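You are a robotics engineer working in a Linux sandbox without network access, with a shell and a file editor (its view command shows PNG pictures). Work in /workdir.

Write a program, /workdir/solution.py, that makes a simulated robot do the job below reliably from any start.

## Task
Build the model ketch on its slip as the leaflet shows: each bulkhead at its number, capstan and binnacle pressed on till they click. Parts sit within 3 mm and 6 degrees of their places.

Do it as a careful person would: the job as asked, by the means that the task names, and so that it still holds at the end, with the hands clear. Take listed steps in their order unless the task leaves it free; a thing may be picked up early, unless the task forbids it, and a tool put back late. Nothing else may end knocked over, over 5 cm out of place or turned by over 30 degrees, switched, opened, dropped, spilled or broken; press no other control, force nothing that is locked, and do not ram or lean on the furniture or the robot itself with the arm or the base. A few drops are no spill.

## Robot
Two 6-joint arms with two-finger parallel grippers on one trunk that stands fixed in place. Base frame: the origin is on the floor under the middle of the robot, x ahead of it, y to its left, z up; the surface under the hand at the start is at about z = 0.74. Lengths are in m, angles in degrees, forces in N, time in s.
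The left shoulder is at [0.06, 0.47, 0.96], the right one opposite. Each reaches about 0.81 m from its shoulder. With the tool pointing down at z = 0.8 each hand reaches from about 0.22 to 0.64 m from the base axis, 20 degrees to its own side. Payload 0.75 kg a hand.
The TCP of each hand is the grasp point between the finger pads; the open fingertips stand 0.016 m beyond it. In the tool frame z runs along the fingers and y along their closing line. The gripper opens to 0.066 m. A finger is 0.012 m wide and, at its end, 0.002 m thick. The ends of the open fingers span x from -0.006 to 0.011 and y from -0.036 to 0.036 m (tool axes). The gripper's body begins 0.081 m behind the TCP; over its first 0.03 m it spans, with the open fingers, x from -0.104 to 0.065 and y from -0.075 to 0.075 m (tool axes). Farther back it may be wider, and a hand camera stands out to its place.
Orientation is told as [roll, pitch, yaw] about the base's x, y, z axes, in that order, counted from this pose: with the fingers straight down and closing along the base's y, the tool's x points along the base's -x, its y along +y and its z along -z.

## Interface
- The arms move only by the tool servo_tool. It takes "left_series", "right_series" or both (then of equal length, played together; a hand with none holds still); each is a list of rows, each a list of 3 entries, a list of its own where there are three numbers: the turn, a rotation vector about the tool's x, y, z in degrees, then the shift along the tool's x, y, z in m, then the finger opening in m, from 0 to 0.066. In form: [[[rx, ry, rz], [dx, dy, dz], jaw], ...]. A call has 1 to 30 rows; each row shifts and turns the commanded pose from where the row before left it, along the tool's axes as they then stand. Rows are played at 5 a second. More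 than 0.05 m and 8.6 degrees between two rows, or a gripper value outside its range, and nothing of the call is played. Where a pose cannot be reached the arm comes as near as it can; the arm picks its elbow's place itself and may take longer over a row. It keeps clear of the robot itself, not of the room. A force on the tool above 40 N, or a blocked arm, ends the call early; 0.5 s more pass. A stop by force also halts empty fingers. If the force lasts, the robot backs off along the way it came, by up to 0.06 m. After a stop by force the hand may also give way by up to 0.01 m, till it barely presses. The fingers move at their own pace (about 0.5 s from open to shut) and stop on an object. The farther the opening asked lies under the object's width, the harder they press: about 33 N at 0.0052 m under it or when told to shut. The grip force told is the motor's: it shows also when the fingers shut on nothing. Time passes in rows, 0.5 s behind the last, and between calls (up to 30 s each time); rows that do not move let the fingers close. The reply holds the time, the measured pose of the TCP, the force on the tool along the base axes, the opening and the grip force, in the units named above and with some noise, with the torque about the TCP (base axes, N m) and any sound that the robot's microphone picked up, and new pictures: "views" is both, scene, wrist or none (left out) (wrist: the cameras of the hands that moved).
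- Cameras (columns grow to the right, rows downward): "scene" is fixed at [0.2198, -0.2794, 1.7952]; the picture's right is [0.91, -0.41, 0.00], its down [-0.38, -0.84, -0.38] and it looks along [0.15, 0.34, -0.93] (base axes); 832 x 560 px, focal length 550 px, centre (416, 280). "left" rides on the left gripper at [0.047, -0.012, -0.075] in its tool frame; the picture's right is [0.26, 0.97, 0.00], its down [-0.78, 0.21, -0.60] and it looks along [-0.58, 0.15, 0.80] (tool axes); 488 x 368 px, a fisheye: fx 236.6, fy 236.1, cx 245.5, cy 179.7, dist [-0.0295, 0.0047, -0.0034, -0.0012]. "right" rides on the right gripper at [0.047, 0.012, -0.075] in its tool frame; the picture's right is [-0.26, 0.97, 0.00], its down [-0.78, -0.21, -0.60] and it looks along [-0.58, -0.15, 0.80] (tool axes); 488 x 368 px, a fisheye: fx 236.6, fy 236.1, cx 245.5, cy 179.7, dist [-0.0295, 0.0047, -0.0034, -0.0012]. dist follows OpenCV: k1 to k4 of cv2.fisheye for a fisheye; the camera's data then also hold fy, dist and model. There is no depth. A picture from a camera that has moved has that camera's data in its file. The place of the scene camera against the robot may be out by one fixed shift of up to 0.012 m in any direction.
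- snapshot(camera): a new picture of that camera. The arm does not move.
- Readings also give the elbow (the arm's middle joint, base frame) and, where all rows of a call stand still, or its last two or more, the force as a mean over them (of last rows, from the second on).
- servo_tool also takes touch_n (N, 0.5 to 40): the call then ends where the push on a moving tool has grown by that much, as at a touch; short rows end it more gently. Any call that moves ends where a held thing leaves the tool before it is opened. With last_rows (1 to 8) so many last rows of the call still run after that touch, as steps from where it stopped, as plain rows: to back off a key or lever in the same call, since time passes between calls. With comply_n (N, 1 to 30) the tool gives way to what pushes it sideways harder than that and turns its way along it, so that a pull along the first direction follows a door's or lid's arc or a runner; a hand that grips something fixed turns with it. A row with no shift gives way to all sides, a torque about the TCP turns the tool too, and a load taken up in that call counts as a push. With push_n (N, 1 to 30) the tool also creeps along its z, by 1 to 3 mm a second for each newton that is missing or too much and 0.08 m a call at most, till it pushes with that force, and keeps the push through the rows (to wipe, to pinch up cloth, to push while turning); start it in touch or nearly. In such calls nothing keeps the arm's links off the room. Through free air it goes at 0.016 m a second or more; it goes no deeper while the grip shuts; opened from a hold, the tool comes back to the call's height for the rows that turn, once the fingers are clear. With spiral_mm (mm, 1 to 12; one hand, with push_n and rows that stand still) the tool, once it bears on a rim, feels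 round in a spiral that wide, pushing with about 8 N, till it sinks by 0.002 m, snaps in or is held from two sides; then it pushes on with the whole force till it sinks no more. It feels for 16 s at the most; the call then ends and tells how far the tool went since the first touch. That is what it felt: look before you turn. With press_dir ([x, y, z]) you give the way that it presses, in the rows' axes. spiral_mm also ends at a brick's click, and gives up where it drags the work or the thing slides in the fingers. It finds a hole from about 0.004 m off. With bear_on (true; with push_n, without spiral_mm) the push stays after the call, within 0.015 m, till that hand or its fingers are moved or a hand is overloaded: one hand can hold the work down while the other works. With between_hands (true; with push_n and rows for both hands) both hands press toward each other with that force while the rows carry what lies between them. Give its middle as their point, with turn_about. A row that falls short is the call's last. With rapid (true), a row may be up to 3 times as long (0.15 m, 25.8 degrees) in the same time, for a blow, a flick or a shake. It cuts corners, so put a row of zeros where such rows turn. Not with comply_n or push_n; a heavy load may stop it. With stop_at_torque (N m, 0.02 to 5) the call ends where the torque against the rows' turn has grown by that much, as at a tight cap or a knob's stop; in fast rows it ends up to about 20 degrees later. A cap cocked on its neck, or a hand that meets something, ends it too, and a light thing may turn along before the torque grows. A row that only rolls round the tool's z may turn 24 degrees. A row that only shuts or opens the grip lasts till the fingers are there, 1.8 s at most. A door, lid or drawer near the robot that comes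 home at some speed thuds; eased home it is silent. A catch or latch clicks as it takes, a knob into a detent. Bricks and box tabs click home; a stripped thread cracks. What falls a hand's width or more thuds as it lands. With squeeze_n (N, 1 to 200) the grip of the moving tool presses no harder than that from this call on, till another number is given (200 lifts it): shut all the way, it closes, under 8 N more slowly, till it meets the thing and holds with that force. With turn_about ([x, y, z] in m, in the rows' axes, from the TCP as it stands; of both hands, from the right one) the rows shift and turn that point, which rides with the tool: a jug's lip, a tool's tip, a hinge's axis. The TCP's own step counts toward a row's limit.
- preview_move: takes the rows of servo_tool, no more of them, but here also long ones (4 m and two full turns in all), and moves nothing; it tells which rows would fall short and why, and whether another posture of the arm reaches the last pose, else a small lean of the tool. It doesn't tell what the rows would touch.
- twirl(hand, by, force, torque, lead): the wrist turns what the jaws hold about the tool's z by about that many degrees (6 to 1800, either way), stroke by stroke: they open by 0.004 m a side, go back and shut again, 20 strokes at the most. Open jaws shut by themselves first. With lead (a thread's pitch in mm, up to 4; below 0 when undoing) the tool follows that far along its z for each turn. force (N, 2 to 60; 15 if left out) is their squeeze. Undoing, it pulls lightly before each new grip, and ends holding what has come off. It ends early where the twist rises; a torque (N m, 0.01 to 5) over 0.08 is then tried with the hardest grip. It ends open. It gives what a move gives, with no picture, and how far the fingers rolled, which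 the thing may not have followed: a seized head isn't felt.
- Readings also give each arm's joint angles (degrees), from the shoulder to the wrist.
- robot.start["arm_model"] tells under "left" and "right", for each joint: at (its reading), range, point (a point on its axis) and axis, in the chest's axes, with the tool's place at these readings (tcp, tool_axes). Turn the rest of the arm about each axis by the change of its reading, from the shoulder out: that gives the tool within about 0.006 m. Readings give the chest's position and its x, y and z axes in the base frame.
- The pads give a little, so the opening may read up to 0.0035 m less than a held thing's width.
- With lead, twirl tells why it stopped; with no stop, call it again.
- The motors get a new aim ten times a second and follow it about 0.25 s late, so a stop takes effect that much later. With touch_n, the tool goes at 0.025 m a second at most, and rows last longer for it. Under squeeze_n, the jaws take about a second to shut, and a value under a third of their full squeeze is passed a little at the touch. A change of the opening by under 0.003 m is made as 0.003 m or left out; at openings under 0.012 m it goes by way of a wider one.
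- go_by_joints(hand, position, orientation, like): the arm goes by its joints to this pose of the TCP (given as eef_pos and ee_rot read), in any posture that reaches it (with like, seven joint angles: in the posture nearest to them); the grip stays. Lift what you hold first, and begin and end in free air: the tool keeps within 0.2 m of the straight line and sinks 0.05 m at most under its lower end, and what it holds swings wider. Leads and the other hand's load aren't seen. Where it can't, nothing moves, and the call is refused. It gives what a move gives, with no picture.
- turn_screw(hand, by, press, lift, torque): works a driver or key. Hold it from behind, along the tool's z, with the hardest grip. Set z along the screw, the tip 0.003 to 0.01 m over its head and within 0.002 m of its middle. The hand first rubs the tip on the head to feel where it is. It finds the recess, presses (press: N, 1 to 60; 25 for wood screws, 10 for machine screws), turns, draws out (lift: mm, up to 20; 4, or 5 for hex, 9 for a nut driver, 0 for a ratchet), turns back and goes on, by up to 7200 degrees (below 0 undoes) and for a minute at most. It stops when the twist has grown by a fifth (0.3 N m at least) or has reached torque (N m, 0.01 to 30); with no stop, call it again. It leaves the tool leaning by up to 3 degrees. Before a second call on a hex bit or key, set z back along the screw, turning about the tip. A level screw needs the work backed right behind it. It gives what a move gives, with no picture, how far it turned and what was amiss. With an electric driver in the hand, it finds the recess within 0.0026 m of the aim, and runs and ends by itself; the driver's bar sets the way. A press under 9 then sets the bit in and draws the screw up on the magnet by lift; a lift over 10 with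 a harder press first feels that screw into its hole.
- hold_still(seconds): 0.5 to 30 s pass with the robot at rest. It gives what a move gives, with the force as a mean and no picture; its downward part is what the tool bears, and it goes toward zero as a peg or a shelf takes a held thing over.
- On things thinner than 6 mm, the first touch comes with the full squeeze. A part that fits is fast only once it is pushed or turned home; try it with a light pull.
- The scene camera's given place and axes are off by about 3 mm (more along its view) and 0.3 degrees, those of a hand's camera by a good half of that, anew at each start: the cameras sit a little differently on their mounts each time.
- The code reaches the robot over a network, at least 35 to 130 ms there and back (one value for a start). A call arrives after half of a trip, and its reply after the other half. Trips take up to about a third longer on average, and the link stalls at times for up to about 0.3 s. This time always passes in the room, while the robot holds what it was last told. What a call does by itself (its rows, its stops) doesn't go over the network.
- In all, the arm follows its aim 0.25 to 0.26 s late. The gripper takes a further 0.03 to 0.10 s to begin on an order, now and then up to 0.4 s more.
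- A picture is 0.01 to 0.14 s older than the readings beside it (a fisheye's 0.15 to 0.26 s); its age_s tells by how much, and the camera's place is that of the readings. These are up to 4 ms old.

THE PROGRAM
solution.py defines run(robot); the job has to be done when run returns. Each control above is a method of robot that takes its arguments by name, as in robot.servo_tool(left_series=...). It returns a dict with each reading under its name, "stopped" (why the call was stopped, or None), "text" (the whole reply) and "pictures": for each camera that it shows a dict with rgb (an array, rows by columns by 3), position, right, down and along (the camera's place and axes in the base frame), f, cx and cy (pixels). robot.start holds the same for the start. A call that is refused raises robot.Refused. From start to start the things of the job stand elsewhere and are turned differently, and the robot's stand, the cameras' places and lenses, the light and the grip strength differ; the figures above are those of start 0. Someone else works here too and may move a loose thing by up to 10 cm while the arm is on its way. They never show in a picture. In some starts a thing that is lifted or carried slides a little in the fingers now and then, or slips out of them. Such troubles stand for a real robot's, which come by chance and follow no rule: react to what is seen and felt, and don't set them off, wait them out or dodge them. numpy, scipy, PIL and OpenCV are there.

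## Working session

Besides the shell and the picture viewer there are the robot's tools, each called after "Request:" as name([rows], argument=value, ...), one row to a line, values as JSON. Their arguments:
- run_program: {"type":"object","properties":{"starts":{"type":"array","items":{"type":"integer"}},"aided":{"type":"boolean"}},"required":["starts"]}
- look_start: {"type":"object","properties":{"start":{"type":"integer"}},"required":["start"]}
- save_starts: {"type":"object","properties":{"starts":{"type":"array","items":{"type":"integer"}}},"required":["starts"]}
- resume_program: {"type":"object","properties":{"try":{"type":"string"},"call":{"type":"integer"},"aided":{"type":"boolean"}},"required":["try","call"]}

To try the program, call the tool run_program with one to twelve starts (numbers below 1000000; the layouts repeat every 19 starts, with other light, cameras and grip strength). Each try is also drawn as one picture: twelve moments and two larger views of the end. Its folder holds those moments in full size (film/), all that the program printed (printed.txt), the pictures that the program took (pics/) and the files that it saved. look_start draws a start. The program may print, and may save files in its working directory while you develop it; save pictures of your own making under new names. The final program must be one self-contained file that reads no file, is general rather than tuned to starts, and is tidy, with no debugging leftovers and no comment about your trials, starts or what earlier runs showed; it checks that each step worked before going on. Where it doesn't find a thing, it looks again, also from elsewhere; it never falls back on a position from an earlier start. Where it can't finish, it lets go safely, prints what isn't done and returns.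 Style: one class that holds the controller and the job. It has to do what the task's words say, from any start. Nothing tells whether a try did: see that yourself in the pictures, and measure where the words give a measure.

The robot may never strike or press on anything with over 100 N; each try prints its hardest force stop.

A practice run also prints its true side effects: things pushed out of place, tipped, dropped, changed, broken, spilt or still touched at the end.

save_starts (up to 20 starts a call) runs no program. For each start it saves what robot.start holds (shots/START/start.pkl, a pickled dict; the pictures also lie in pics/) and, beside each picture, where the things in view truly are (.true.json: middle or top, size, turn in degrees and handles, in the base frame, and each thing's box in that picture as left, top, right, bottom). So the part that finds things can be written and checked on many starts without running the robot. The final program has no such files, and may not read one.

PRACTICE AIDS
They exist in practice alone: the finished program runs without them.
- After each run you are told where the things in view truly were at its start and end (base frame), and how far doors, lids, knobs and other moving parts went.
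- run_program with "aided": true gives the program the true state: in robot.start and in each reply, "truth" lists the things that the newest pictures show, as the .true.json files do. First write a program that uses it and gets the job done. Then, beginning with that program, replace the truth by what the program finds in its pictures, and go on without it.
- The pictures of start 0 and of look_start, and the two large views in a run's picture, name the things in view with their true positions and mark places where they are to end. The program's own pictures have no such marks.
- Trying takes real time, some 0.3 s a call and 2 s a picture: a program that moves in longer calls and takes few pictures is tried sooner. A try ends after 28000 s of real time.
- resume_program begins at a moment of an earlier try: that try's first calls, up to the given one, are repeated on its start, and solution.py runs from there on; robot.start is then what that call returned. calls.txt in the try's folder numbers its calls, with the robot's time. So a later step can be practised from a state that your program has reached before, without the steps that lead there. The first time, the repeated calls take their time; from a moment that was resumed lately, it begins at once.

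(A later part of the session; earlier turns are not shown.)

```bash
cd /workdir && ls && wc -l src/*.py && cat src/job.py
```

```text
bak
dev
pics
runs
shots
solution.py
src
start0
v
   113 src/arm.py
   245 src/find.py
   116 src/fit.py
   361 src/geo.py
   422 src/job.py
   246 src/kit.py
     5 src/main.py
   257 src/move.py
   281 src/plan.py
   204 src/seek.py
   167 src/world.py
  2417 total

    # ------------------------------------------------------------ taking and releasing

    def take(self, arm, thing, turned, k, skew=np.eye(4)):
        """Grip a thing that stands still. One that is gripped askew is only good for putting down in a better place."""
        thing.local = thing.local @ thing.turns[turned]
        grip, width = thing.grasps.poses[0, k], thing.grasps.widths[k]
        thing.picks += 1
        thing.grasps.costs[k] += 0.3
        goal, obstacles = self.place(thing) @ grip @ skew, self.obstacles()
        wide = clearance(hand_bodies(shifted(goal, Z * 0.05), WIDEST), obstacles, 0.01) >= 0.01
        self.travel(arm, shifted(goal, Z * 0.05), WIDEST if wide else self.opening(goal, width, obstacles)[0])
        self.confirm(arm, thing)
        goal, askew = self.place(thing) @ grip @ skew, skew[1, 1] < 0.98
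        arm.jaw, _ = self.opening(goal, width, self.obstacles())
        self.glide(arm, shifted(goal, Z * 0.04), shifted(goal, Z * 0.016), pace=0.008)
        if not self.lower(arm, arm, goal, 0, 7 * MM, 4 * MM, 0.7) and self.height(arm, goal) > 2.5 * MM:
            thing.lost = True
            raise RuntimeError(f'the fingers landed on something by the {thing.name}')
        self.ease(arm)
        self.grip(arm, thing, grip, width, 0.012 * askew)
        thing.snags = SNAGS * askew

    def grip(self, arm, thing, grip, width, doubt=0):
        thing.touched, thing.grip = True, grip
        self.set_jaw(arm, 0.0)
        if not -4.5 * MM - doubt < arm.width - width < 2.5 * MM + doubt:
            thing.lost = True
            raise RuntimeError(f'the fingers missed the {thing.name}')

    def confirm(self, arm, thing):
        """Look whether a thing is still where it was."""
        root, view = self.root(thing), self.snap(arm.camera)
        board_gone = root.host is not None and self.observe(view, self.board)['board'] is False
        for shift, angle in ((1.5 * MM, 0.7 * DEG), (8 * MM, 5 * DEG)):
            self.loosen(root, (shift, shift, 0), (0, 0, angle))
            self.loosen(thing, 0.15 * shift, 0.15 * angle)
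            if self.shows(view, thing) is not False:
                return
        (thing if root is thing or self.shows(view, root) else root).lost = True
        self.board.lost |= board_gone
        raise RuntimeError(f'the {thing.name} is not where it was')

    def pinch(self, arm, part):
        """Hang a part on the hand that grips it. The fingers square it up and centre it; along them it lies as it may."""
        slide = inverse(self.place(arm) @ PADS) @ self.place(part) @ part.grip @ PADS
        slide = pose(slide[:3, 3] * (1, 0, 1), turn(Y * difference(slide, np.eye(4))[4]))
        self.put(part, arm, PADS @ slide @ inverse(part.grip @ PADS), *IN_HAND)
        arm.held = part

    def lift(self, arm, part):
        self.pinch(arm, part)
        here, part.pressed, part.clicked = self.place(arm), 0, False
        self.glide(arm, *[shifted(here, Z * height) for height in (0.004, 0.01, 0.018, 0.028, 0.07)], pace=0.014)

    def let_go(self, arm, parent):
        self.ease(arm)
        part, arm.held = arm.held, None
        self.hang(part, parent, 2 * MM, 3 * DEG)
        self.withdraw(arm)

    def withdraw(self, arm, rises=(0.5, 0, 1)):
        """Open the fingers and draw them back the freest way."""
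        here, obstacles = self.place(arm), self.obstacles() + self.bodies(self.other(arm))
        if arm.jaw == 0:
            self.set_jaw(arm, self.opening(here, arm.width + 2 * MM, obstacles)[0])
        ways = [unit(Z * share - here[:3, 2] * (1 - share)) for share in rises]
        way = max(ways, key=lambda way: sum(clearance(hand_bodies(shifted(here, way * s), arm.width), obstacles, 0.012)
                                            for s in (0.008, 0.016, 0.03, 0.05)))
        self.glide(arm, *[shifted(here, way * s) for s in (0.006, 0.016, 0.05)], pace=0.014)

    def put_down(self, arm, part, goal):
        self.travel(arm, shifted(self.tool_for(arm, part, goal), Z * 0.04))
        self.glide(arm, shifted(self.tool_for(arm, part, goal), Z * 0.012))
        self.lower(arm, part, goal, -8 * MM, 6 * MM)
        self.let_go(arm, None)
        part.lost = True

    def hand_over(self, giver, part, hold, turned, k):
        """Hold a part out and take it with the other hand."""
        taker, grip, width = self.other(giver), part.grasps.poses[turned, k], part.grasps.widths[k]
        self.travel(giver, self.tool_for(giver, part, hold))
        self.travel(taker, self.place(part) @ grip @ pose(-Z * 0.09), WIDEST)
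        self.see_held(giver, part, [self.snap(giver.camera), self.snap(taker.camera)])
        if np.linalg.norm(difference(self.place(part), hold) * (1, 1, 1, 0.1, 0.1, 0.1)) > 0.025:
            raise RuntimeError(f'the {part.name} has shifted in the hand')
        taker.jaw, goal = min(width + 0.014, WIDEST), self.place(part) @ grip
        self.glide(taker, goal @ pose(-Z * 0.05), goal @ pose(-Z * 0.022))
        self.reach_in(taker, goal)
        self.grip(taker, part, grip, width)
        self.pinch(taker, part)
        self.loosen(part, MM, 2 * DEG, PADS[:3, 3])
        giver.held = None
        self.withdraw(giver, (0,))

    def drag(self, base, goal):
        """Take a base near its middle and slide it over the bench."""
        plan = self.plan_drag(base, goal)
        if plan is None:
            raise LookupError(f'no way to slide the {base.name}')
        self.take(plan[0], base, *plan[1:])
        self.slide(plan[0], base, goal)

    def tow(self, arm, grip, path):
        """Take the slip by an end and slide it over the bench."""
        self.travel(arm, self.place(self.slip) @ grip @ pose(-Z * 0.06), WIDEST)
        self.confirm(arm, self.slip)
        arm.jaw, goal = 0.022, self.place(self.slip) @ grip
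        self.glide(arm, goal @ pose(-Z * 0.05), goal @ pose(-Z * 0.02), pace=0.008)
        self.reach_in(arm, goal)
        self.grip(arm, self.slip, grip, 6 * MM)
        self.slide(arm, self.slip, *path)

    def slide(self, arm, base, *path):
        grip = inverse(self.place(base)) @ self.place(arm)
        try:
            self.glide(arm, *[T @ grip for T in path], pace=0.008)
        finally:
            moved = self.place(arm) @ inverse(grip)
            self.put(base, None, flat_pose(*moved[:2, 3], TABLE, yaw_of(moved)), (6 * MM, 6 * MM, 0.4 * MM),
                     (0.1 * DEG, 0.1 * DEG, 4 * DEG), self.place(arm)[:3, 3])
        self.withdraw(arm)
        self.set_jaw(arm, WIDEST)
        self.confirm(arm, base)

    # ------------------------------------------------------------ fitting a part

    def watch(self, arm, part, tool):
        """Have the other hand's camera look at a held part and at its seat, from another side than the last time."""
        point = self.seat(part)[:3, 3] + Z * (part.entry + 0.015)
        helper, things = self.other(arm), [self.things[part.host], part]
        avoid = hand_bodies(shifted(tool, Z * part.entry / 2), WIDEST)
        for sights, ranges in ((part.sights, (0.13, 0.18, 0.25)), ((), (0.13, 0.18, 0.25, 0.32, 0.4))):
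            q = self.viewpoint(helper, point, things, sights, ranges, avoid, tool[:3, 1])
            if q is not None:
                self.travel(helper, q, WIDEST)
                part.sights = [self.sight(helper.camera, point)]
                return

    def see_hull(self, *cameras):
        """Take pictures and measure the hull in them; the slip may have been pushed."""
        views, hull = [self.snap(camera) for camera in cameras], [self.slip] + [self.deck] * (self.deck.parent is self.slip)
        for shift, angle in ((MM, 0.5 * DEG), (8 * MM, 4 * DEG)):
            self.loosen(self.slip, (shift, shift, 0), (0, 0, angle))
            if any([any(self.observe(view, *hull).values()) for view in views]):
                return views
        self.slip.lost = True
        raise RuntimeError('the slip is not where it was')

    def see_held(self, arm, part, views):
        """Measure a held part, which may have slid or swung in the fingers."""
        self.loosen(part, (1.2 * MM, 0.2 * MM, 1.2 * MM), (0.3 * DEG, 2 * DEG, 0.3 * DEG), PADS[:3, 3])
        fits, others = [self.measure(view, part) for view in views], self.shapes(part)
        tracked = any(fit.good for fit in fits) and all(fit.share > 0.7 * part.least or fit.count < 20 for fit in fits)
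        tool = self.place(arm)
        kept = fit_shape(views, part.shape, self.place(part), play_of(MM, DEG), others, (3, 2), spacing=2.5)
        slid = any_slide(views, part, tool, part.local, others)
        if tracked and slid.merit < kept.merit + 0.12:
            return
        shows = slid.share > 0.9 * part.least
        self.put(part, arm, inverse(tool) @ slid.pose if shows else part.local, *IN_HAND)
        if not shows or not any([self.measure(view, part).good for view in views]):
            raise RuntimeError(f'the {part.name} does not show in the hand')

    def fit(self, arm, part, turned):
        """Put a held part into its seat and release it."""
        tool = self.tool_for(arm, part, self.seat(part) @ turned)
        self.travel(arm, shifted(tool, Z * (part.entry + 0.036)))
        self.watch(arm, part, tool)
        for attempt in range(5):
            self.see_held(arm, part, self.see_hull(self.other(arm).camera, arm.camera))
            goal = shifted(self.seat(part) @ turned, aim_off(part.tries))
            error = difference(self.place(part), goal)
            if np.linalg.norm(error[:2]) < (0.9 + 0.4 * attempt) * MM and np.linalg.norm(error[3:]) < 1.5 * DEG and error[2] < part.entry + 7 * MM:
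                if self.feel_in(arm, part, goal):
                    break
                part.tries += 1
                self.glide(arm, shifted(self.place(arm), Z * (part.entry + 0.012 - self.height(part, goal))))
            elif self.plan_fit(arm, part) is None:
                return
            elif attempt < 4:
                self.close_in(arm, part, goal, part.entry + 3.5 * MM)
        else:
            raise RuntimeError(f'the {part.name} did not go in')
        self.lower(arm, part, goal, 6 * MM, 10 * MM, 8 * MM, 0)
        self.push_home(arm, part)

    def feel_in(self, arm, part, goal):
        """Lower a part until its seat has caught it; where it lands on a rim, rub it round lightly."""
        self.lower(arm, part, goal, part.entry + 1.5 * MM, 5.5 * MM)
        for _ in range(5):
            if np.linalg.norm(difference(self.place(part), goal)[:2]) > 0.6 * MM and self.height(part, goal) > part.entry:
                self.step_down(arm, part, goal, 0.2 * MM)
        self.lower(arm, part, goal, part.caught + 0.012, 5.5 * MM, 5 * MM)
        for radius in (2.5 * MM, 4 * MM, None):
            if self.lower(arm, part, goal, part.caught, 5.5 * MM, 2.5 * MM):
                return True
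            if radius:
                self.play(arm, [shifted(arm.aim, (x, y, 0)) for x, y in circle(0, 0, radius, 8)] + [arm.aim])
        return False

    def bear_down(self, arm, part, force):
        """Push straight down on a part, harder and harder up to about that force or until it clicks; then stop pushing.
        Tells whether the hand was borne all along."""
        aim, tool = arm.aim, self.place(arm)
        for _ in range(force // 3):
            if part.clicked or self.reply[arm.name + '_wrist_force'][2] > 34 or self.height(arm, tool) < -6 * MM:
                break
            self.press(arm, tool, 3)
        sunk = self.height(arm, tool)
        self.play(arm, [shifted(aim, Z * sunk)], rest=0, stride=8 * MM)
        return sunk > -6 * MM

    def push_home(self, arm, part):
        """Push a held part lightly into its seat and release it."""
        self.lower(arm, part, self.seat(part), -6 * MM, 6 * MM, 4 * MM, 0)
        self.bear_down(arm, part, 3)
        self.let_go(arm, self.things[part.host])
        self.check_seat(part, self.other(arm).camera, arm.camera)

    def press_on(self, part):
        """Press a part that stands in its seat with the tips of the shut fingers, which cannot slide along it as a grip does."""
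        arm, tip = self.plan_press(part)
        self.travel(arm, shifted(self.place(part) @ tip, Z * 0.05), WIDEST)
        self.confirm(arm, part)
        arm.jaw, goal = 0.0, self.place(part) @ tip
        self.glide(arm, shifted(goal, Z * 0.04), shifted(goal, Z * 0.016), pace=0.008)
        self.lower(arm, arm, goal, 3 * MM, 7 * MM, 4 * MM, 0.7)
        if not self.lower(arm, arm, goal, -0.008 - part.caught, 7 * MM, 4 * MM, 0):
            part.pressed += int(self.bear_down(arm, part, 45 if part.clicks else 12))
        self.ease(arm)
        self.withdraw(arm)
        self.set_jaw(arm, WIDEST)
        self.check_seat(part, arm.camera)

    def check_seat(self, part, *cameras):
        """Measure a released part; it may have sunk home or stayed as it was."""
        host, released, views = self.things[part.host], part.local, self.see_hull(*cameras)
        rise = max(released[2, 3] - part.seat[2, 3], 0) / 2
        home = shifted(part.seat @ self.nearest_turn(part), Z * rise)
        for local, shift, angle in ((home, (0.6 * MM, 0.6 * MM, rise + 1.5 * MM), DEG), (released, 5 * MM, 8 * DEG)):
            self.put(part, host, local, shift, angle)
            if any([self.measure(view, part).good for view in views]):
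                return
        part.lost = True

    def nearest_turn(self, part):
        axes = (inverse(self.seat(part)) @ self.place(part))[:3, :3]
        return max(part.turns, key=lambda turned: np.sum(turned[:3, :3] * axes))

    def misfit(self, part):
        """The step from a part's seat to the part."""
        return difference(self.place(part), self.seat(part) @ self.nearest_turn(part)) * (1, 1, 1, 1, 1, len(part.turns) <= 2)

    def caught(self, part):
        step = self.misfit(part)
        return np.linalg.norm(step[:2]) < 2.5 * MM and step[2] < part.caught and np.linalg.norm(step[3:]) < 6 * DEG

    def seated(self, part):
        if part.lost or self.holder(part):
            return False
        step = self.misfit(part)
        home = part.clicked or not part.clicks or part.pressed > 1
        return home and np.linalg.norm(step[:3] * (1, 1, 0.85)) < 2.2 * MM and np.linalg.norm(step[3:]) < 4 * DEG

    def holder(self, part):
        return next((arm for arm in self.arms.values() if arm.held is part), None)

    # ------------------------------------------------------------ the job

    def make_room(self, part):
        """Draw the rack or the slip within reach for a part and for those that follow it; tells whether one was moved."""
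        ahead = self.parts[next(k for k, other in enumerate(self.parts) if other is part):]
        base, stand = self.rack, None
        if part.parent is base and not np.isfinite(self.best_turns(self.pick_options(part))).any():
            stand = self.plan_stand(base, [self.pick_needs(other) for other in ahead if other.parent is base])
        if stand is None and self.deck.parent is not self.slip:
            group = [other for other in ahead if (other.store == 'rack') == (part.store == 'rack') and not other.lost]
            base, stand = self.slip, self.plan_stand(self.slip, [self.seat_needs(other) for other in group])
        if stand is not None:
            self.drag(base, stand)
        return stand is not None

    def seize(self, part):
        """Pick a part up, if possible in a way that lets it be fitted; or first pick up what is in the way."""
        if len(part.turns) > 2 and abs(self.place(part)[2, 2]) < 0.95:
            axes = self.place(part)
            part.local = part.local @ flat_pose(0, 0, 0, np.arctan2(axes[2, 1], axes[2, 0]))
        plan, cost = self.plan_carry(part)
        for _ in range(3):
            if self.caught(part) or (cost < 3 and part.name not in ('bulkhead 1', 'deck')) or not self.make_room(part):
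                break
            plan, cost = self.plan_carry(part)
        if cost > 6 and not self.caught(part):
            pick, pick_cost = self.plan_pick(part)
            plan = pick if pick_cost + 3 < cost else plan
            if min(cost, pick_cost) > 6:
                part, plan = self.plan_clearing(part) or (part, plan)
        if plan is None:
            part.lost = True
            raise LookupError(f'no way to take the {part.name}')
        self.take(plan[0], part, *plan[1:])
        self.lift(plan[0], part)

    def set_aside(self, arm):
        """Put down what a hand holds."""
        part = arm.held
        goal, _ = self.plan_relay(arm, part, inverse(part.local), arm.width, self.fit_costs(part))
        if goal is None:
            raise LookupError(f'no place to put down the {part.name}')
        self.put_down(arm, part, goal)

    def advance(self, part):
        """Do the next thing that brings a part to its seat."""
        lost, arm = [thing for thing in (self.slip, self.rack, self.board, part) if thing.lost], self.holder(part)
        busy = [hand for hand in self.arms.values() if hand.held and hand is not arm]
        if lost:
            self.find(lost[0])
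        elif busy:
            self.set_aside(busy[0])
        elif self.caught(part) and arm:
            self.push_home(arm, part)
        elif self.caught(part) and part.pressed <= part.clicks:
            self.press_on(part)
        elif arm is None:
            self.seize(part)
        elif part.snags >= SNAGS:
            self.set_aside(arm)
        elif (turned := self.plan_fit(arm, part)) is not None:
            self.fit(arm, part, turned)
        elif detour := self.plan_detour(arm, part, inverse(part.local), arm.width):
            detour[0](*detour[1:])
        else:
            self.set_aside(arm)

    def recover(self):
        """After a step that failed: note what was dropped, and bring empty hands clear."""
        for arm in self.arms.values():
            if arm.held and arm.width < 2 * MM:
                self.put(arm.held, None, pose((*self.middle(arm.held)[:2], TABLE)), 0.05, 30 * DEG)
                arm.held.lost, arm.held = True, None
            self.ease(arm)
            if not arm.held and clearance(self.bodies(arm), self.obstacles() + self.bodies(self.other(arm)), 0.015) < 0.015:
                self.withdraw(arm)

    def persist(self, thing, done, step, patience=30):
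        """Repeat a step with a thing until it is done, whatever goes wrong on the way; tells whether it is."""
        failed = False
        while patience > 0 and not done(thing):
            patience -= 1
            try:
                if failed:
                    self.recover()
                step(thing)
                failed = False
            except self.troubles as trouble:
                print(f'{thing.name}: {trouble}')
                patience -= 12 if isinstance(trouble, LookupError) else 1
                thing.snags, failed = thing.snags + 1, True
        return done(thing)

    def mount(self, part):
        self.task = part
        return self.persist(part, self.seated, self.advance)

    def review(self, parts):
        """Look whether mounted parts are still in their seats."""
        view = None
        for part in (part for part in parts if not self.riders(part)):
            self.loosen(part, 0.7 * MM, 0.7 * DEG)
            with suppress(*self.troubles):
                if not (view and self.shows(view, part)):
                    view = None
                    view = self.look(self.middle(part), [part], ranges=(0.2, 0.26))
                    if not self.shows(view, part):
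                        view = None
                        self.verify(part)

    def assemble(self, parts):
        """Mount parts in their order, until a review finds them all in their seats; tells whether they are."""
        for _ in range(3):
            if not all(self.mount(part) for part in parts):
                return False
            self.review(parts)
            if all(map(self.seated, parts)):
                return True
        return False

    def at_home(self, base):
        return not base.lost and astray(self.place(base), base.home) < 0.03

    def bring_home(self, base):
        """Do the next thing that brings a base back to where it stood; a slip with its deck on can only be towed."""
        if base.lost:
            self.find(base)
        elif self.deck.parent is not base:
            step = difference(base.home, self.place(base))
            goals = (nudged(self.place(base), step * share) for share in (1, 0.9, 0.8, 0.6, 0.4))
            self.drag(base, next((goal for goal in goals if self.plan_drag(base, goal)), base.home))
        elif plan := self.plan_tow(base.home):
            self.tow(*plan)
        else:
            raise LookupError('no way to tow it back')

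    def build(self):
        """Do the job, put the bases back and clear the hands; tells what is not done."""
        arms, bases = self.arms.values(), [self.rack, self.slip]
        if not self.persist(self.bench, lambda _: all(arm.calibrated for arm in arms), lambda _: self.survey(), 14):
            return ['nothing is built']
        if self.assemble(self.parts[:7]):
            self.persist(self.rack, self.at_home, self.bring_home, 13)
            self.assemble(self.parts[7:])
        for arm in arms:
            if arm.held:
                self.persist(arm.held, lambda part: not self.holder(part), lambda part: self.set_aside(self.holder(part)), 4)
        for base in bases + [self.rack]:
            self.persist(base, self.at_home, self.bring_home, 13)
        for arm in arms:
            self.persist(self.bench, lambda _: self.resting(arm), lambda _: self.rest(arm), 4)
        return ([f'the {part.name} is not in its place' for part in self.parts if not self.seated(part)]
                + [f'the {part.name} was not heard to click' for part in self.parts if part.clicks and not part.clicked]
                + [f'the {base.name} is not back where it stood' for base in bases if not self.at_home(base)])
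```

```bash
cd /workdir && cat src/move.py
```

```text
    # ------------------------------------------------------------ moving
    # The joints have friction, so each trails the motors' aim by a lead that depends on the way it last moved.

    def other(self, arm):
        return self.arms['left' if arm.name == 'right' else 'right']

    def play(self, arm, aims, rest=1, stride=0.045, **options):
        """Lead the motors' aim through these poses, then let the arm come to rest."""
        rows, jaw = [], float(np.clip(arm.jaw, 0, WIDEST))
        for aim in aims:
            step = difference(aim, arm.aim)
            count = int(max(np.linalg.norm(step[:3]) / stride, np.linalg.norm(step[3:]) / (8 * DEG))) + 1
            for _ in range(count):
                shift, angle = (step / count).reshape(2, 3) @ arm.aim[:3, :3]
                rows.append([(angle / DEG).tolist(), shift.tolist(), jaw])
                arm.aim = nudged(arm.aim, step / count)
        rows += [[[0, 0, 0], [0, 0, 0], jaw]] * rest
        for first in range(0, len(rows), 30):
            self.read(self.robot.servo_tool(**{arm.name + '_series': rows[first:first + 30]}, **options))
            if self.reply['stopped'] or 'out of reach' in self.reply['text']:
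                arm.aim, arm.synced = arm_frames(arm.shoulder, arm.q).tool, False
                raise RuntimeError(f"the {arm.name} arm stopped short: {self.reply['stopped'] or 'out of reach'}")

    def sync(self, arm):
        """Rows are steps from the motors' aim, which a move by joints makes known."""
        if not arm.synced:
            arm.aim, arm.synced = arm_frames(arm.shoulder, arm.q + joint_leads(arm.q)[0] / 2).tool, True
            angles = Rotation.from_matrix(arm.aim[:3, :3] @ FINGERS_DOWN).as_euler('xyz', degrees=True)
            self.read(self.robot.go_by_joints(hand=arm.name, position=arm.aim[:3, 3].tolist(), orientation=angles.tolist(),
                                              like=list(self.reply[arm.name + '_joint angles'])))

    def follow(self, arm, path, **options):
        """Move through true joint angles, with the leads that the joints need."""
        here, lead, aims = self.joints(arm), solve_joints(arm.shoulder, arm.aim) - arm.q, []
        for q in path:
            lead, here = np.clip(lead + 8 * (q - here), *joint_leads(q)), q
            aims.append(arm_frames(arm.shoulder, q - arm.errors.sum(0) + lead).tool)
        self.play(arm, aims, **options)

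    def glide(self, arm, *goals, pace=0.012, **options):
        """Move the tool along straight lines, by pace in each row."""
        here, path = self.place(arm), []
        for goal in goals:
            step = difference(goal, here)
            count = int((np.linalg.norm(step[:3]) + 0.15 * np.linalg.norm(step[3:])) / pace) + 1
            path += [nudged(here, step * k / count) for k in range(1, count + 1)] + [goal]
            here = goal
        self.follow(arm, solve_joints(arm.shoulder, np.array(path)), **options)

    def set_jaw(self, arm, opening, **options):
        if opening != arm.jaw:
            arm.jaw = opening
            self.play(arm, [], rest=2, **options)

    def bodies(self, arm, q=None, opening=None):
        """The hand, the arm and what the hand holds, as (solid, pose)."""
        frames = arm_frames(arm.shoulder, self.joints(arm) if q is None else q)
        held = [(arm.held.solid, frames.tool @ arm.held.local)] if arm.held else []
        links = [(HAND[3], frames.forearm), (UPPER_ARM, frames.upper)]
        return hand_bodies(frames.tool, arm.width if opening is None else opening) + links + held

    def obstacles(self, *but):
        """The room and the things that no hand holds."""
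        held = [arm.held for arm in self.arms.values()]
        fixed = [STAND] + [UNSEEN] * (not self.board.known)
        return [(thing.solid, self.place(thing)) for thing in self.known(*but, *held)] + [(body, np.eye(4)) for body in fixed]

    def raised(self, arm, q, shift):
        """The posture with the tool shifted, and drawn in as far as it takes to stay within reach."""
        tool = shifted(arm_frames(arm.shoulder, q).tool, shift)
        inward = -np.array([np.cos(q[0]), np.sin(q[0]), 0])
        postures = solve_joints(arm.shoulder, np.array([shifted(tool, inward * k * 0.02) for k in range(8)]))
        return np.clip(postures[np.argmax(joint_room(postures) > 0)], JOINT_LOW, JOINT_HIGH)

    def find_route(self, arm, end, margin=0.022, slack=0.0):
        """Postures to pass on the way to the end, with straight moves of the joints between them. Where the start or the
        end is tighter than the margin, the gap has to grow with the distance from it, beyond a slack."""
        start, obstacles = self.joints(arm), self.obstacles() + self.bodies(self.other(arm))
        opening = arm.width if arm.held else min(arm.width, arm.jaw)
        tight = [(q, clearance(self.bodies(arm, q, opening), obstacles, margin)) for q in (start, end)]
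        tight = [(q, gap) for q, gap in tight if gap < margin]

        def free(q):
            need = min([margin] + [gap - 2 * MM + 0.2 * max(sweep(arm.shoulder, q, near) - slack, 0) for near, gap in tight])
            return clearance(self.bodies(arm, q, opening), obstacles, margin, need) >= need

        def ways_out(q):
            back = -arm_frames(arm.shoulder, q).tool[:3, 2]
            shifts = [Z * 0.04, Z * 0.09, Z * 0.16, Z * 0.24, back * 0.07, back * 0.14, back * 0.1 + Z * 0.1]
            shifts += [(x, y, 0.14) for x, y in circle(0, 0, 0.05, 6)] * bool(slack)
            return [self.raised(arm, q, shift) for shift in shifts] + [np.r_[q[0], folded[1:5], q[5]] for folded in (REST, UPRIGHT)]

        @lru_cache(maxsize=None)
        def length(a, b):
            return sweep(arm.shoulder, stops[a], stops[b])

        @lru_cache(maxsize=None)
        def passable(a, b):
            shares = np.linspace(1, 0, int(length(a, b) / 0.02) + 2, endpoint=False)
            return all(free(stops[a] + share * (stops[b] - stops[a])) for k in (0, 2, 1, 3) for share in shares[k::4])

        stops = [start, *ways_out(start), *ways_out(end), end]
        last, half = len(stops) - 1, len(stops) // 2
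        routes = [sorted({0, a, b, last}) for a in range(half) for b in range(half, last + 1)]
        for route in sorted(routes, key=lambda route: sum(map(length, route, route[1:])) + 0.03 * len(route)):
            if all(map(passable, route, route[1:])):
                return [stops[k] for k in route[1:]]
        return None

    def travel(self, arm, goal, jaw=None):
        """Bring the arm to a posture, or its tool to a pose, keeping clear of everything. If a new opening is given, the
        fingers have the narrower one on the way."""
        self.sync(arm)
        end, other = goal if goal.ndim == 1 else solve_joints(arm.shoulder, goal), self.other(arm)
        jaw = arm.jaw if jaw is None else jaw
        arm.jaw = min(arm.jaw, jaw)
        route = clearance(self.bodies(arm, end), self.bodies(other), 0.03) >= 0.03 and self.find_route(arm, end)
        if not route and not self.resting(other) and goal is not REST:
            self.rest(other)
            route = self.find_route(arm, end)
        route = route or self.find_route(arm, end, 0.02, 0.07) or self.find_route(arm, end, 0.01, 0.2)
        if not route:
            raise RuntimeError(f'no free way for the {arm.name} arm')
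        here, path = self.joints(arm), []
        for q in route:
            count = int(max(sweep(arm.shoulder, here, q) / 0.045, np.linalg.norm(q - here) / (7 * DEG))) + 2
            path += list(np.linspace(here, q, count + 1)[1:]) + [q]
            here = q
        self.follow(arm, path)
        self.set_jaw(arm, jaw)

    def resting(self, arm):
        return np.abs(self.joints(arm) - REST).max() < 8 * DEG

    def rest(self, arm):
        if not self.resting(arm):
            self.travel(arm, REST)

    # ------------------------------------------------------------ fine moves
    # They come in from above and from one side, so that no joint has to turn back through its friction.

    def tool_for(self, arm, node, goal):
        """The pose of the tool that brings the node, which is the arm or rides on it, to the goal."""
        return goal if node is arm else goal @ inverse(node.local)

    def drifts(self, arm):
        """The outward direction, and how far the wrist goes that way for its descent when only the shoulder, or only
        the elbow, bends."""
        q = self.joints(arm)
        points, outward = arm_frames(arm.shoulder, q).points, np.array([np.cos(q[0]), np.sin(q[0]), 0])
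        return outward, *[(points[4] - point)[2] / ((points[4] - point) @ outward) for point in points[1:3]]

    def close_in(self, arm, node, goal, height, angle=0.6 * DEG):
        """Bring the node to the given height over the goal."""
        tool = self.tool_for(arm, node, goal)
        outward, shoulder, elbow = self.drifts(arm)
        slope = -outward * (max((shoulder + elbow) / 2, -0.3) if shoulder > 0.03 else 0.3) - 0.3 * np.cross(Z, outward)
        self.glide(arm, shifted(tool, Z * (height + 0.034) + slope * 0.027), shifted(tool, Z * (height + 0.02) + slope * 0.014))
        for _ in range(3):
            error = difference(tool, self.place(arm))[3:]
            if np.linalg.norm(error) < angle:
                break
            self.play(arm, [nudged(arm.aim, np.r_[0, 0, 0, error])])
        while self.height(node, goal) > height + 0.4 * MM:
            left = self.height(node, goal) - height
            step = min(left, 3.5 * MM if left > 7 * MM else 2.5 * MM)
            self.step_down(arm, node, shifted(goal, slope * max(left - step - 4 * MM, 0)), step)
            if self.lag(arm) > 7 * MM:
                raise RuntimeError(f'the {arm.name} hand met something on its way down')

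    def height(self, node, goal):
        return self.place(node)[2, 3] - goal[2, 3]

    @staticmethod
    def lag(arm):
        """How far the arm is held back from going down; it pushes with about 1 N for each mm."""
        free = arm_frames(arm.shoulder, arm.q + np.r_[0, joint_leads(arm.q)[1][1], -0.4 * DEG, 0, 0, 0]).tool
        return free[2, 3] - arm.aim[2, 3]

    def step_down(self, arm, node, goal, step, gain=0.8):
        """One step down that also steers the node over the goal."""
        miss = gain * (goal[:3, 3] - self.place(node)[:3, 3]) * (1, 1, 0)
        outward, _, elbow = self.drifts(arm)
        miss += outward * max(min(elbow, 0) * step - miss @ outward, 0)
        self.play(arm, [shifted(arm.aim, miss - Z * step)], rest=0, stride=5 * MM)

    def lower(self, arm, node, goal, height, push, step=3 * MM, gain=0.6):
        """Go down to a height over the goal, unless the arm is held back by push; tells whether it got there."""
        while self.height(node, goal) > height + 0.4 * MM:
            if self.lag(arm) > push:
                return False
            self.step_down(arm, node, goal, min(step, self.height(node, goal) - height + 0.4 * MM), gain)
        return True

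    def reach_in(self, arm, goal):
        """Go the last bit along the fingers."""
        for back in (0.014, 0.007, 0):
            self.play(arm, [shifted(arm.aim, 0.8 * difference(goal @ pose(-Z * back), self.place(arm))[:3])], stride=5 * MM)

    def press(self, arm, tool, force):
        """Add to the push straight down. Each joint is led by as much as it will give, and the tool is kept over its pose."""
        frames = arm_frames(arm.shoulder, self.joints(arm))
        motions = np.c_[np.cross(frames.axes, frames.tool[:3, 3] - frames.points), frames.axes]
        miss = difference(tool, frames.tool) * (1, 1, 0, 1, 1, 1)
        self.play(arm, [nudged(arm.aim, 0.5 * miss - force * (motions[:, 2] / STIFFNESS) @ motions)], rest=0, stride=8 * MM)

    def ease(self, arm):
        """Stop pushing down."""
        if self.lag(arm) > 3 * MM:
            self.play(arm, [shifted(arm.aim, Z * (self.lag(arm) - 2 * MM))], rest=0, stride=8 * MM)

    # ------------------------------------------------------------ choosing where to look from

    def viewpoint(self, arm, point, things, sights=(), ranges=(0.13, 0.18, 0.25), avoid=(), along=np.zeros(3)):
        """A posture from which the arm's camera sees much of the things at the point; if it can, it looks along the
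        given line and far from the earlier sights. None if there is no such posture."""
        lens, mount, other = arm.camera.lens, arm.camera.local, self.other(arm)
        azimuth, rise, reach = (v.ravel() for v in np.meshgrid(np.arange(0, 360, 20) * DEG, np.radians([18, 33, 50, 70]), ranges))
        sight = -np.c_[np.cos(azimuth) * np.cos(rise), np.sin(azimuth) * np.cos(rise), np.sin(rise)]
        ahead = unit(Z * 0.17 - mount[:3, 3])
        own = np.array([unit(np.cross(Y, ahead)), np.cross(ahead, unit(np.cross(Y, ahead))), ahead])
        level = unit(np.cross(Z, sight))
        roll = np.arange(8)[:, None, None] * np.pi / 4
        first = np.cos(roll) * level + np.sin(roll) * np.cross(sight, level)
        tools = np.tile(np.eye(4), (8, len(sight), 1, 1))
        tools[..., :3, :3] = np.stack([first, np.cross(sight, first), np.broadcast_to(sight, first.shape)], -1) @ own
        tools[..., :3, 3] = point - sight * reach[:, None] - tools[..., :3, :3] @ mount[:3, 3]
        q = solve_joints(arm.shoulder, tools)
        cost = 0.15 * np.linalg.norm(q - self.joints(arm), axis=-1) + sum(2.5 * (sight @ s) ** 2 for s in sights)
        cost -= 2 * np.minimum(np.abs(sight @ along), 0.75) + np.minimum(np.sin(rise), 0.7)
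        fresh = (sight @ np.reshape(sights, (-1, 3)).T < 0.88).all(1)
        cost = np.where((joint_room(q - arm.errors.sum(0)) > 4 * DEG) & fresh, cost, np.inf)
        obstacles = self.obstacles() + self.bodies(other) + list(avoid)
        options = []
        for k in np.argsort(cost.min(0) + np.log(reach)):
            rolls = (r for r in np.argsort(cost[:, k]) if np.isfinite(cost[r, k]))
            r = next((r for r in rolls if clearance(self.bodies(arm, q[r, k], WIDEST), obstacles, 0.03, 0.03) >= 0.03), None)
            if r is not None:
                lens.pose = tools[r, k] @ mount
                lens.screens = [(hand_screen(WIDEST, True), tools[r, k]), *self.screens(other)]
                worth = 0.0 if things else -np.log(reach[k])
                for thing in things:
                    place = self.place(thing)
                    edges = edge_points(lens, thing.shape, place, self.shapes(thing), 6)
                    near = np.exp(-(np.linalg.norm(apply(place, edges.points) - point, axis=1) / 0.08) ** 2)
                    worth += np.log(near.sum() + 1)
                options.append((cost[r, k] - worth, r, k))
                if len(options) == 20:
                    break
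        return q[min(options)[1:]] if options else None

    def sight(self, camera, point):
        return unit(point - self.place(camera)[:3, 3])

    def middle(self, thing):
        return apply(self.place(thing), thing.solid.centre)
```

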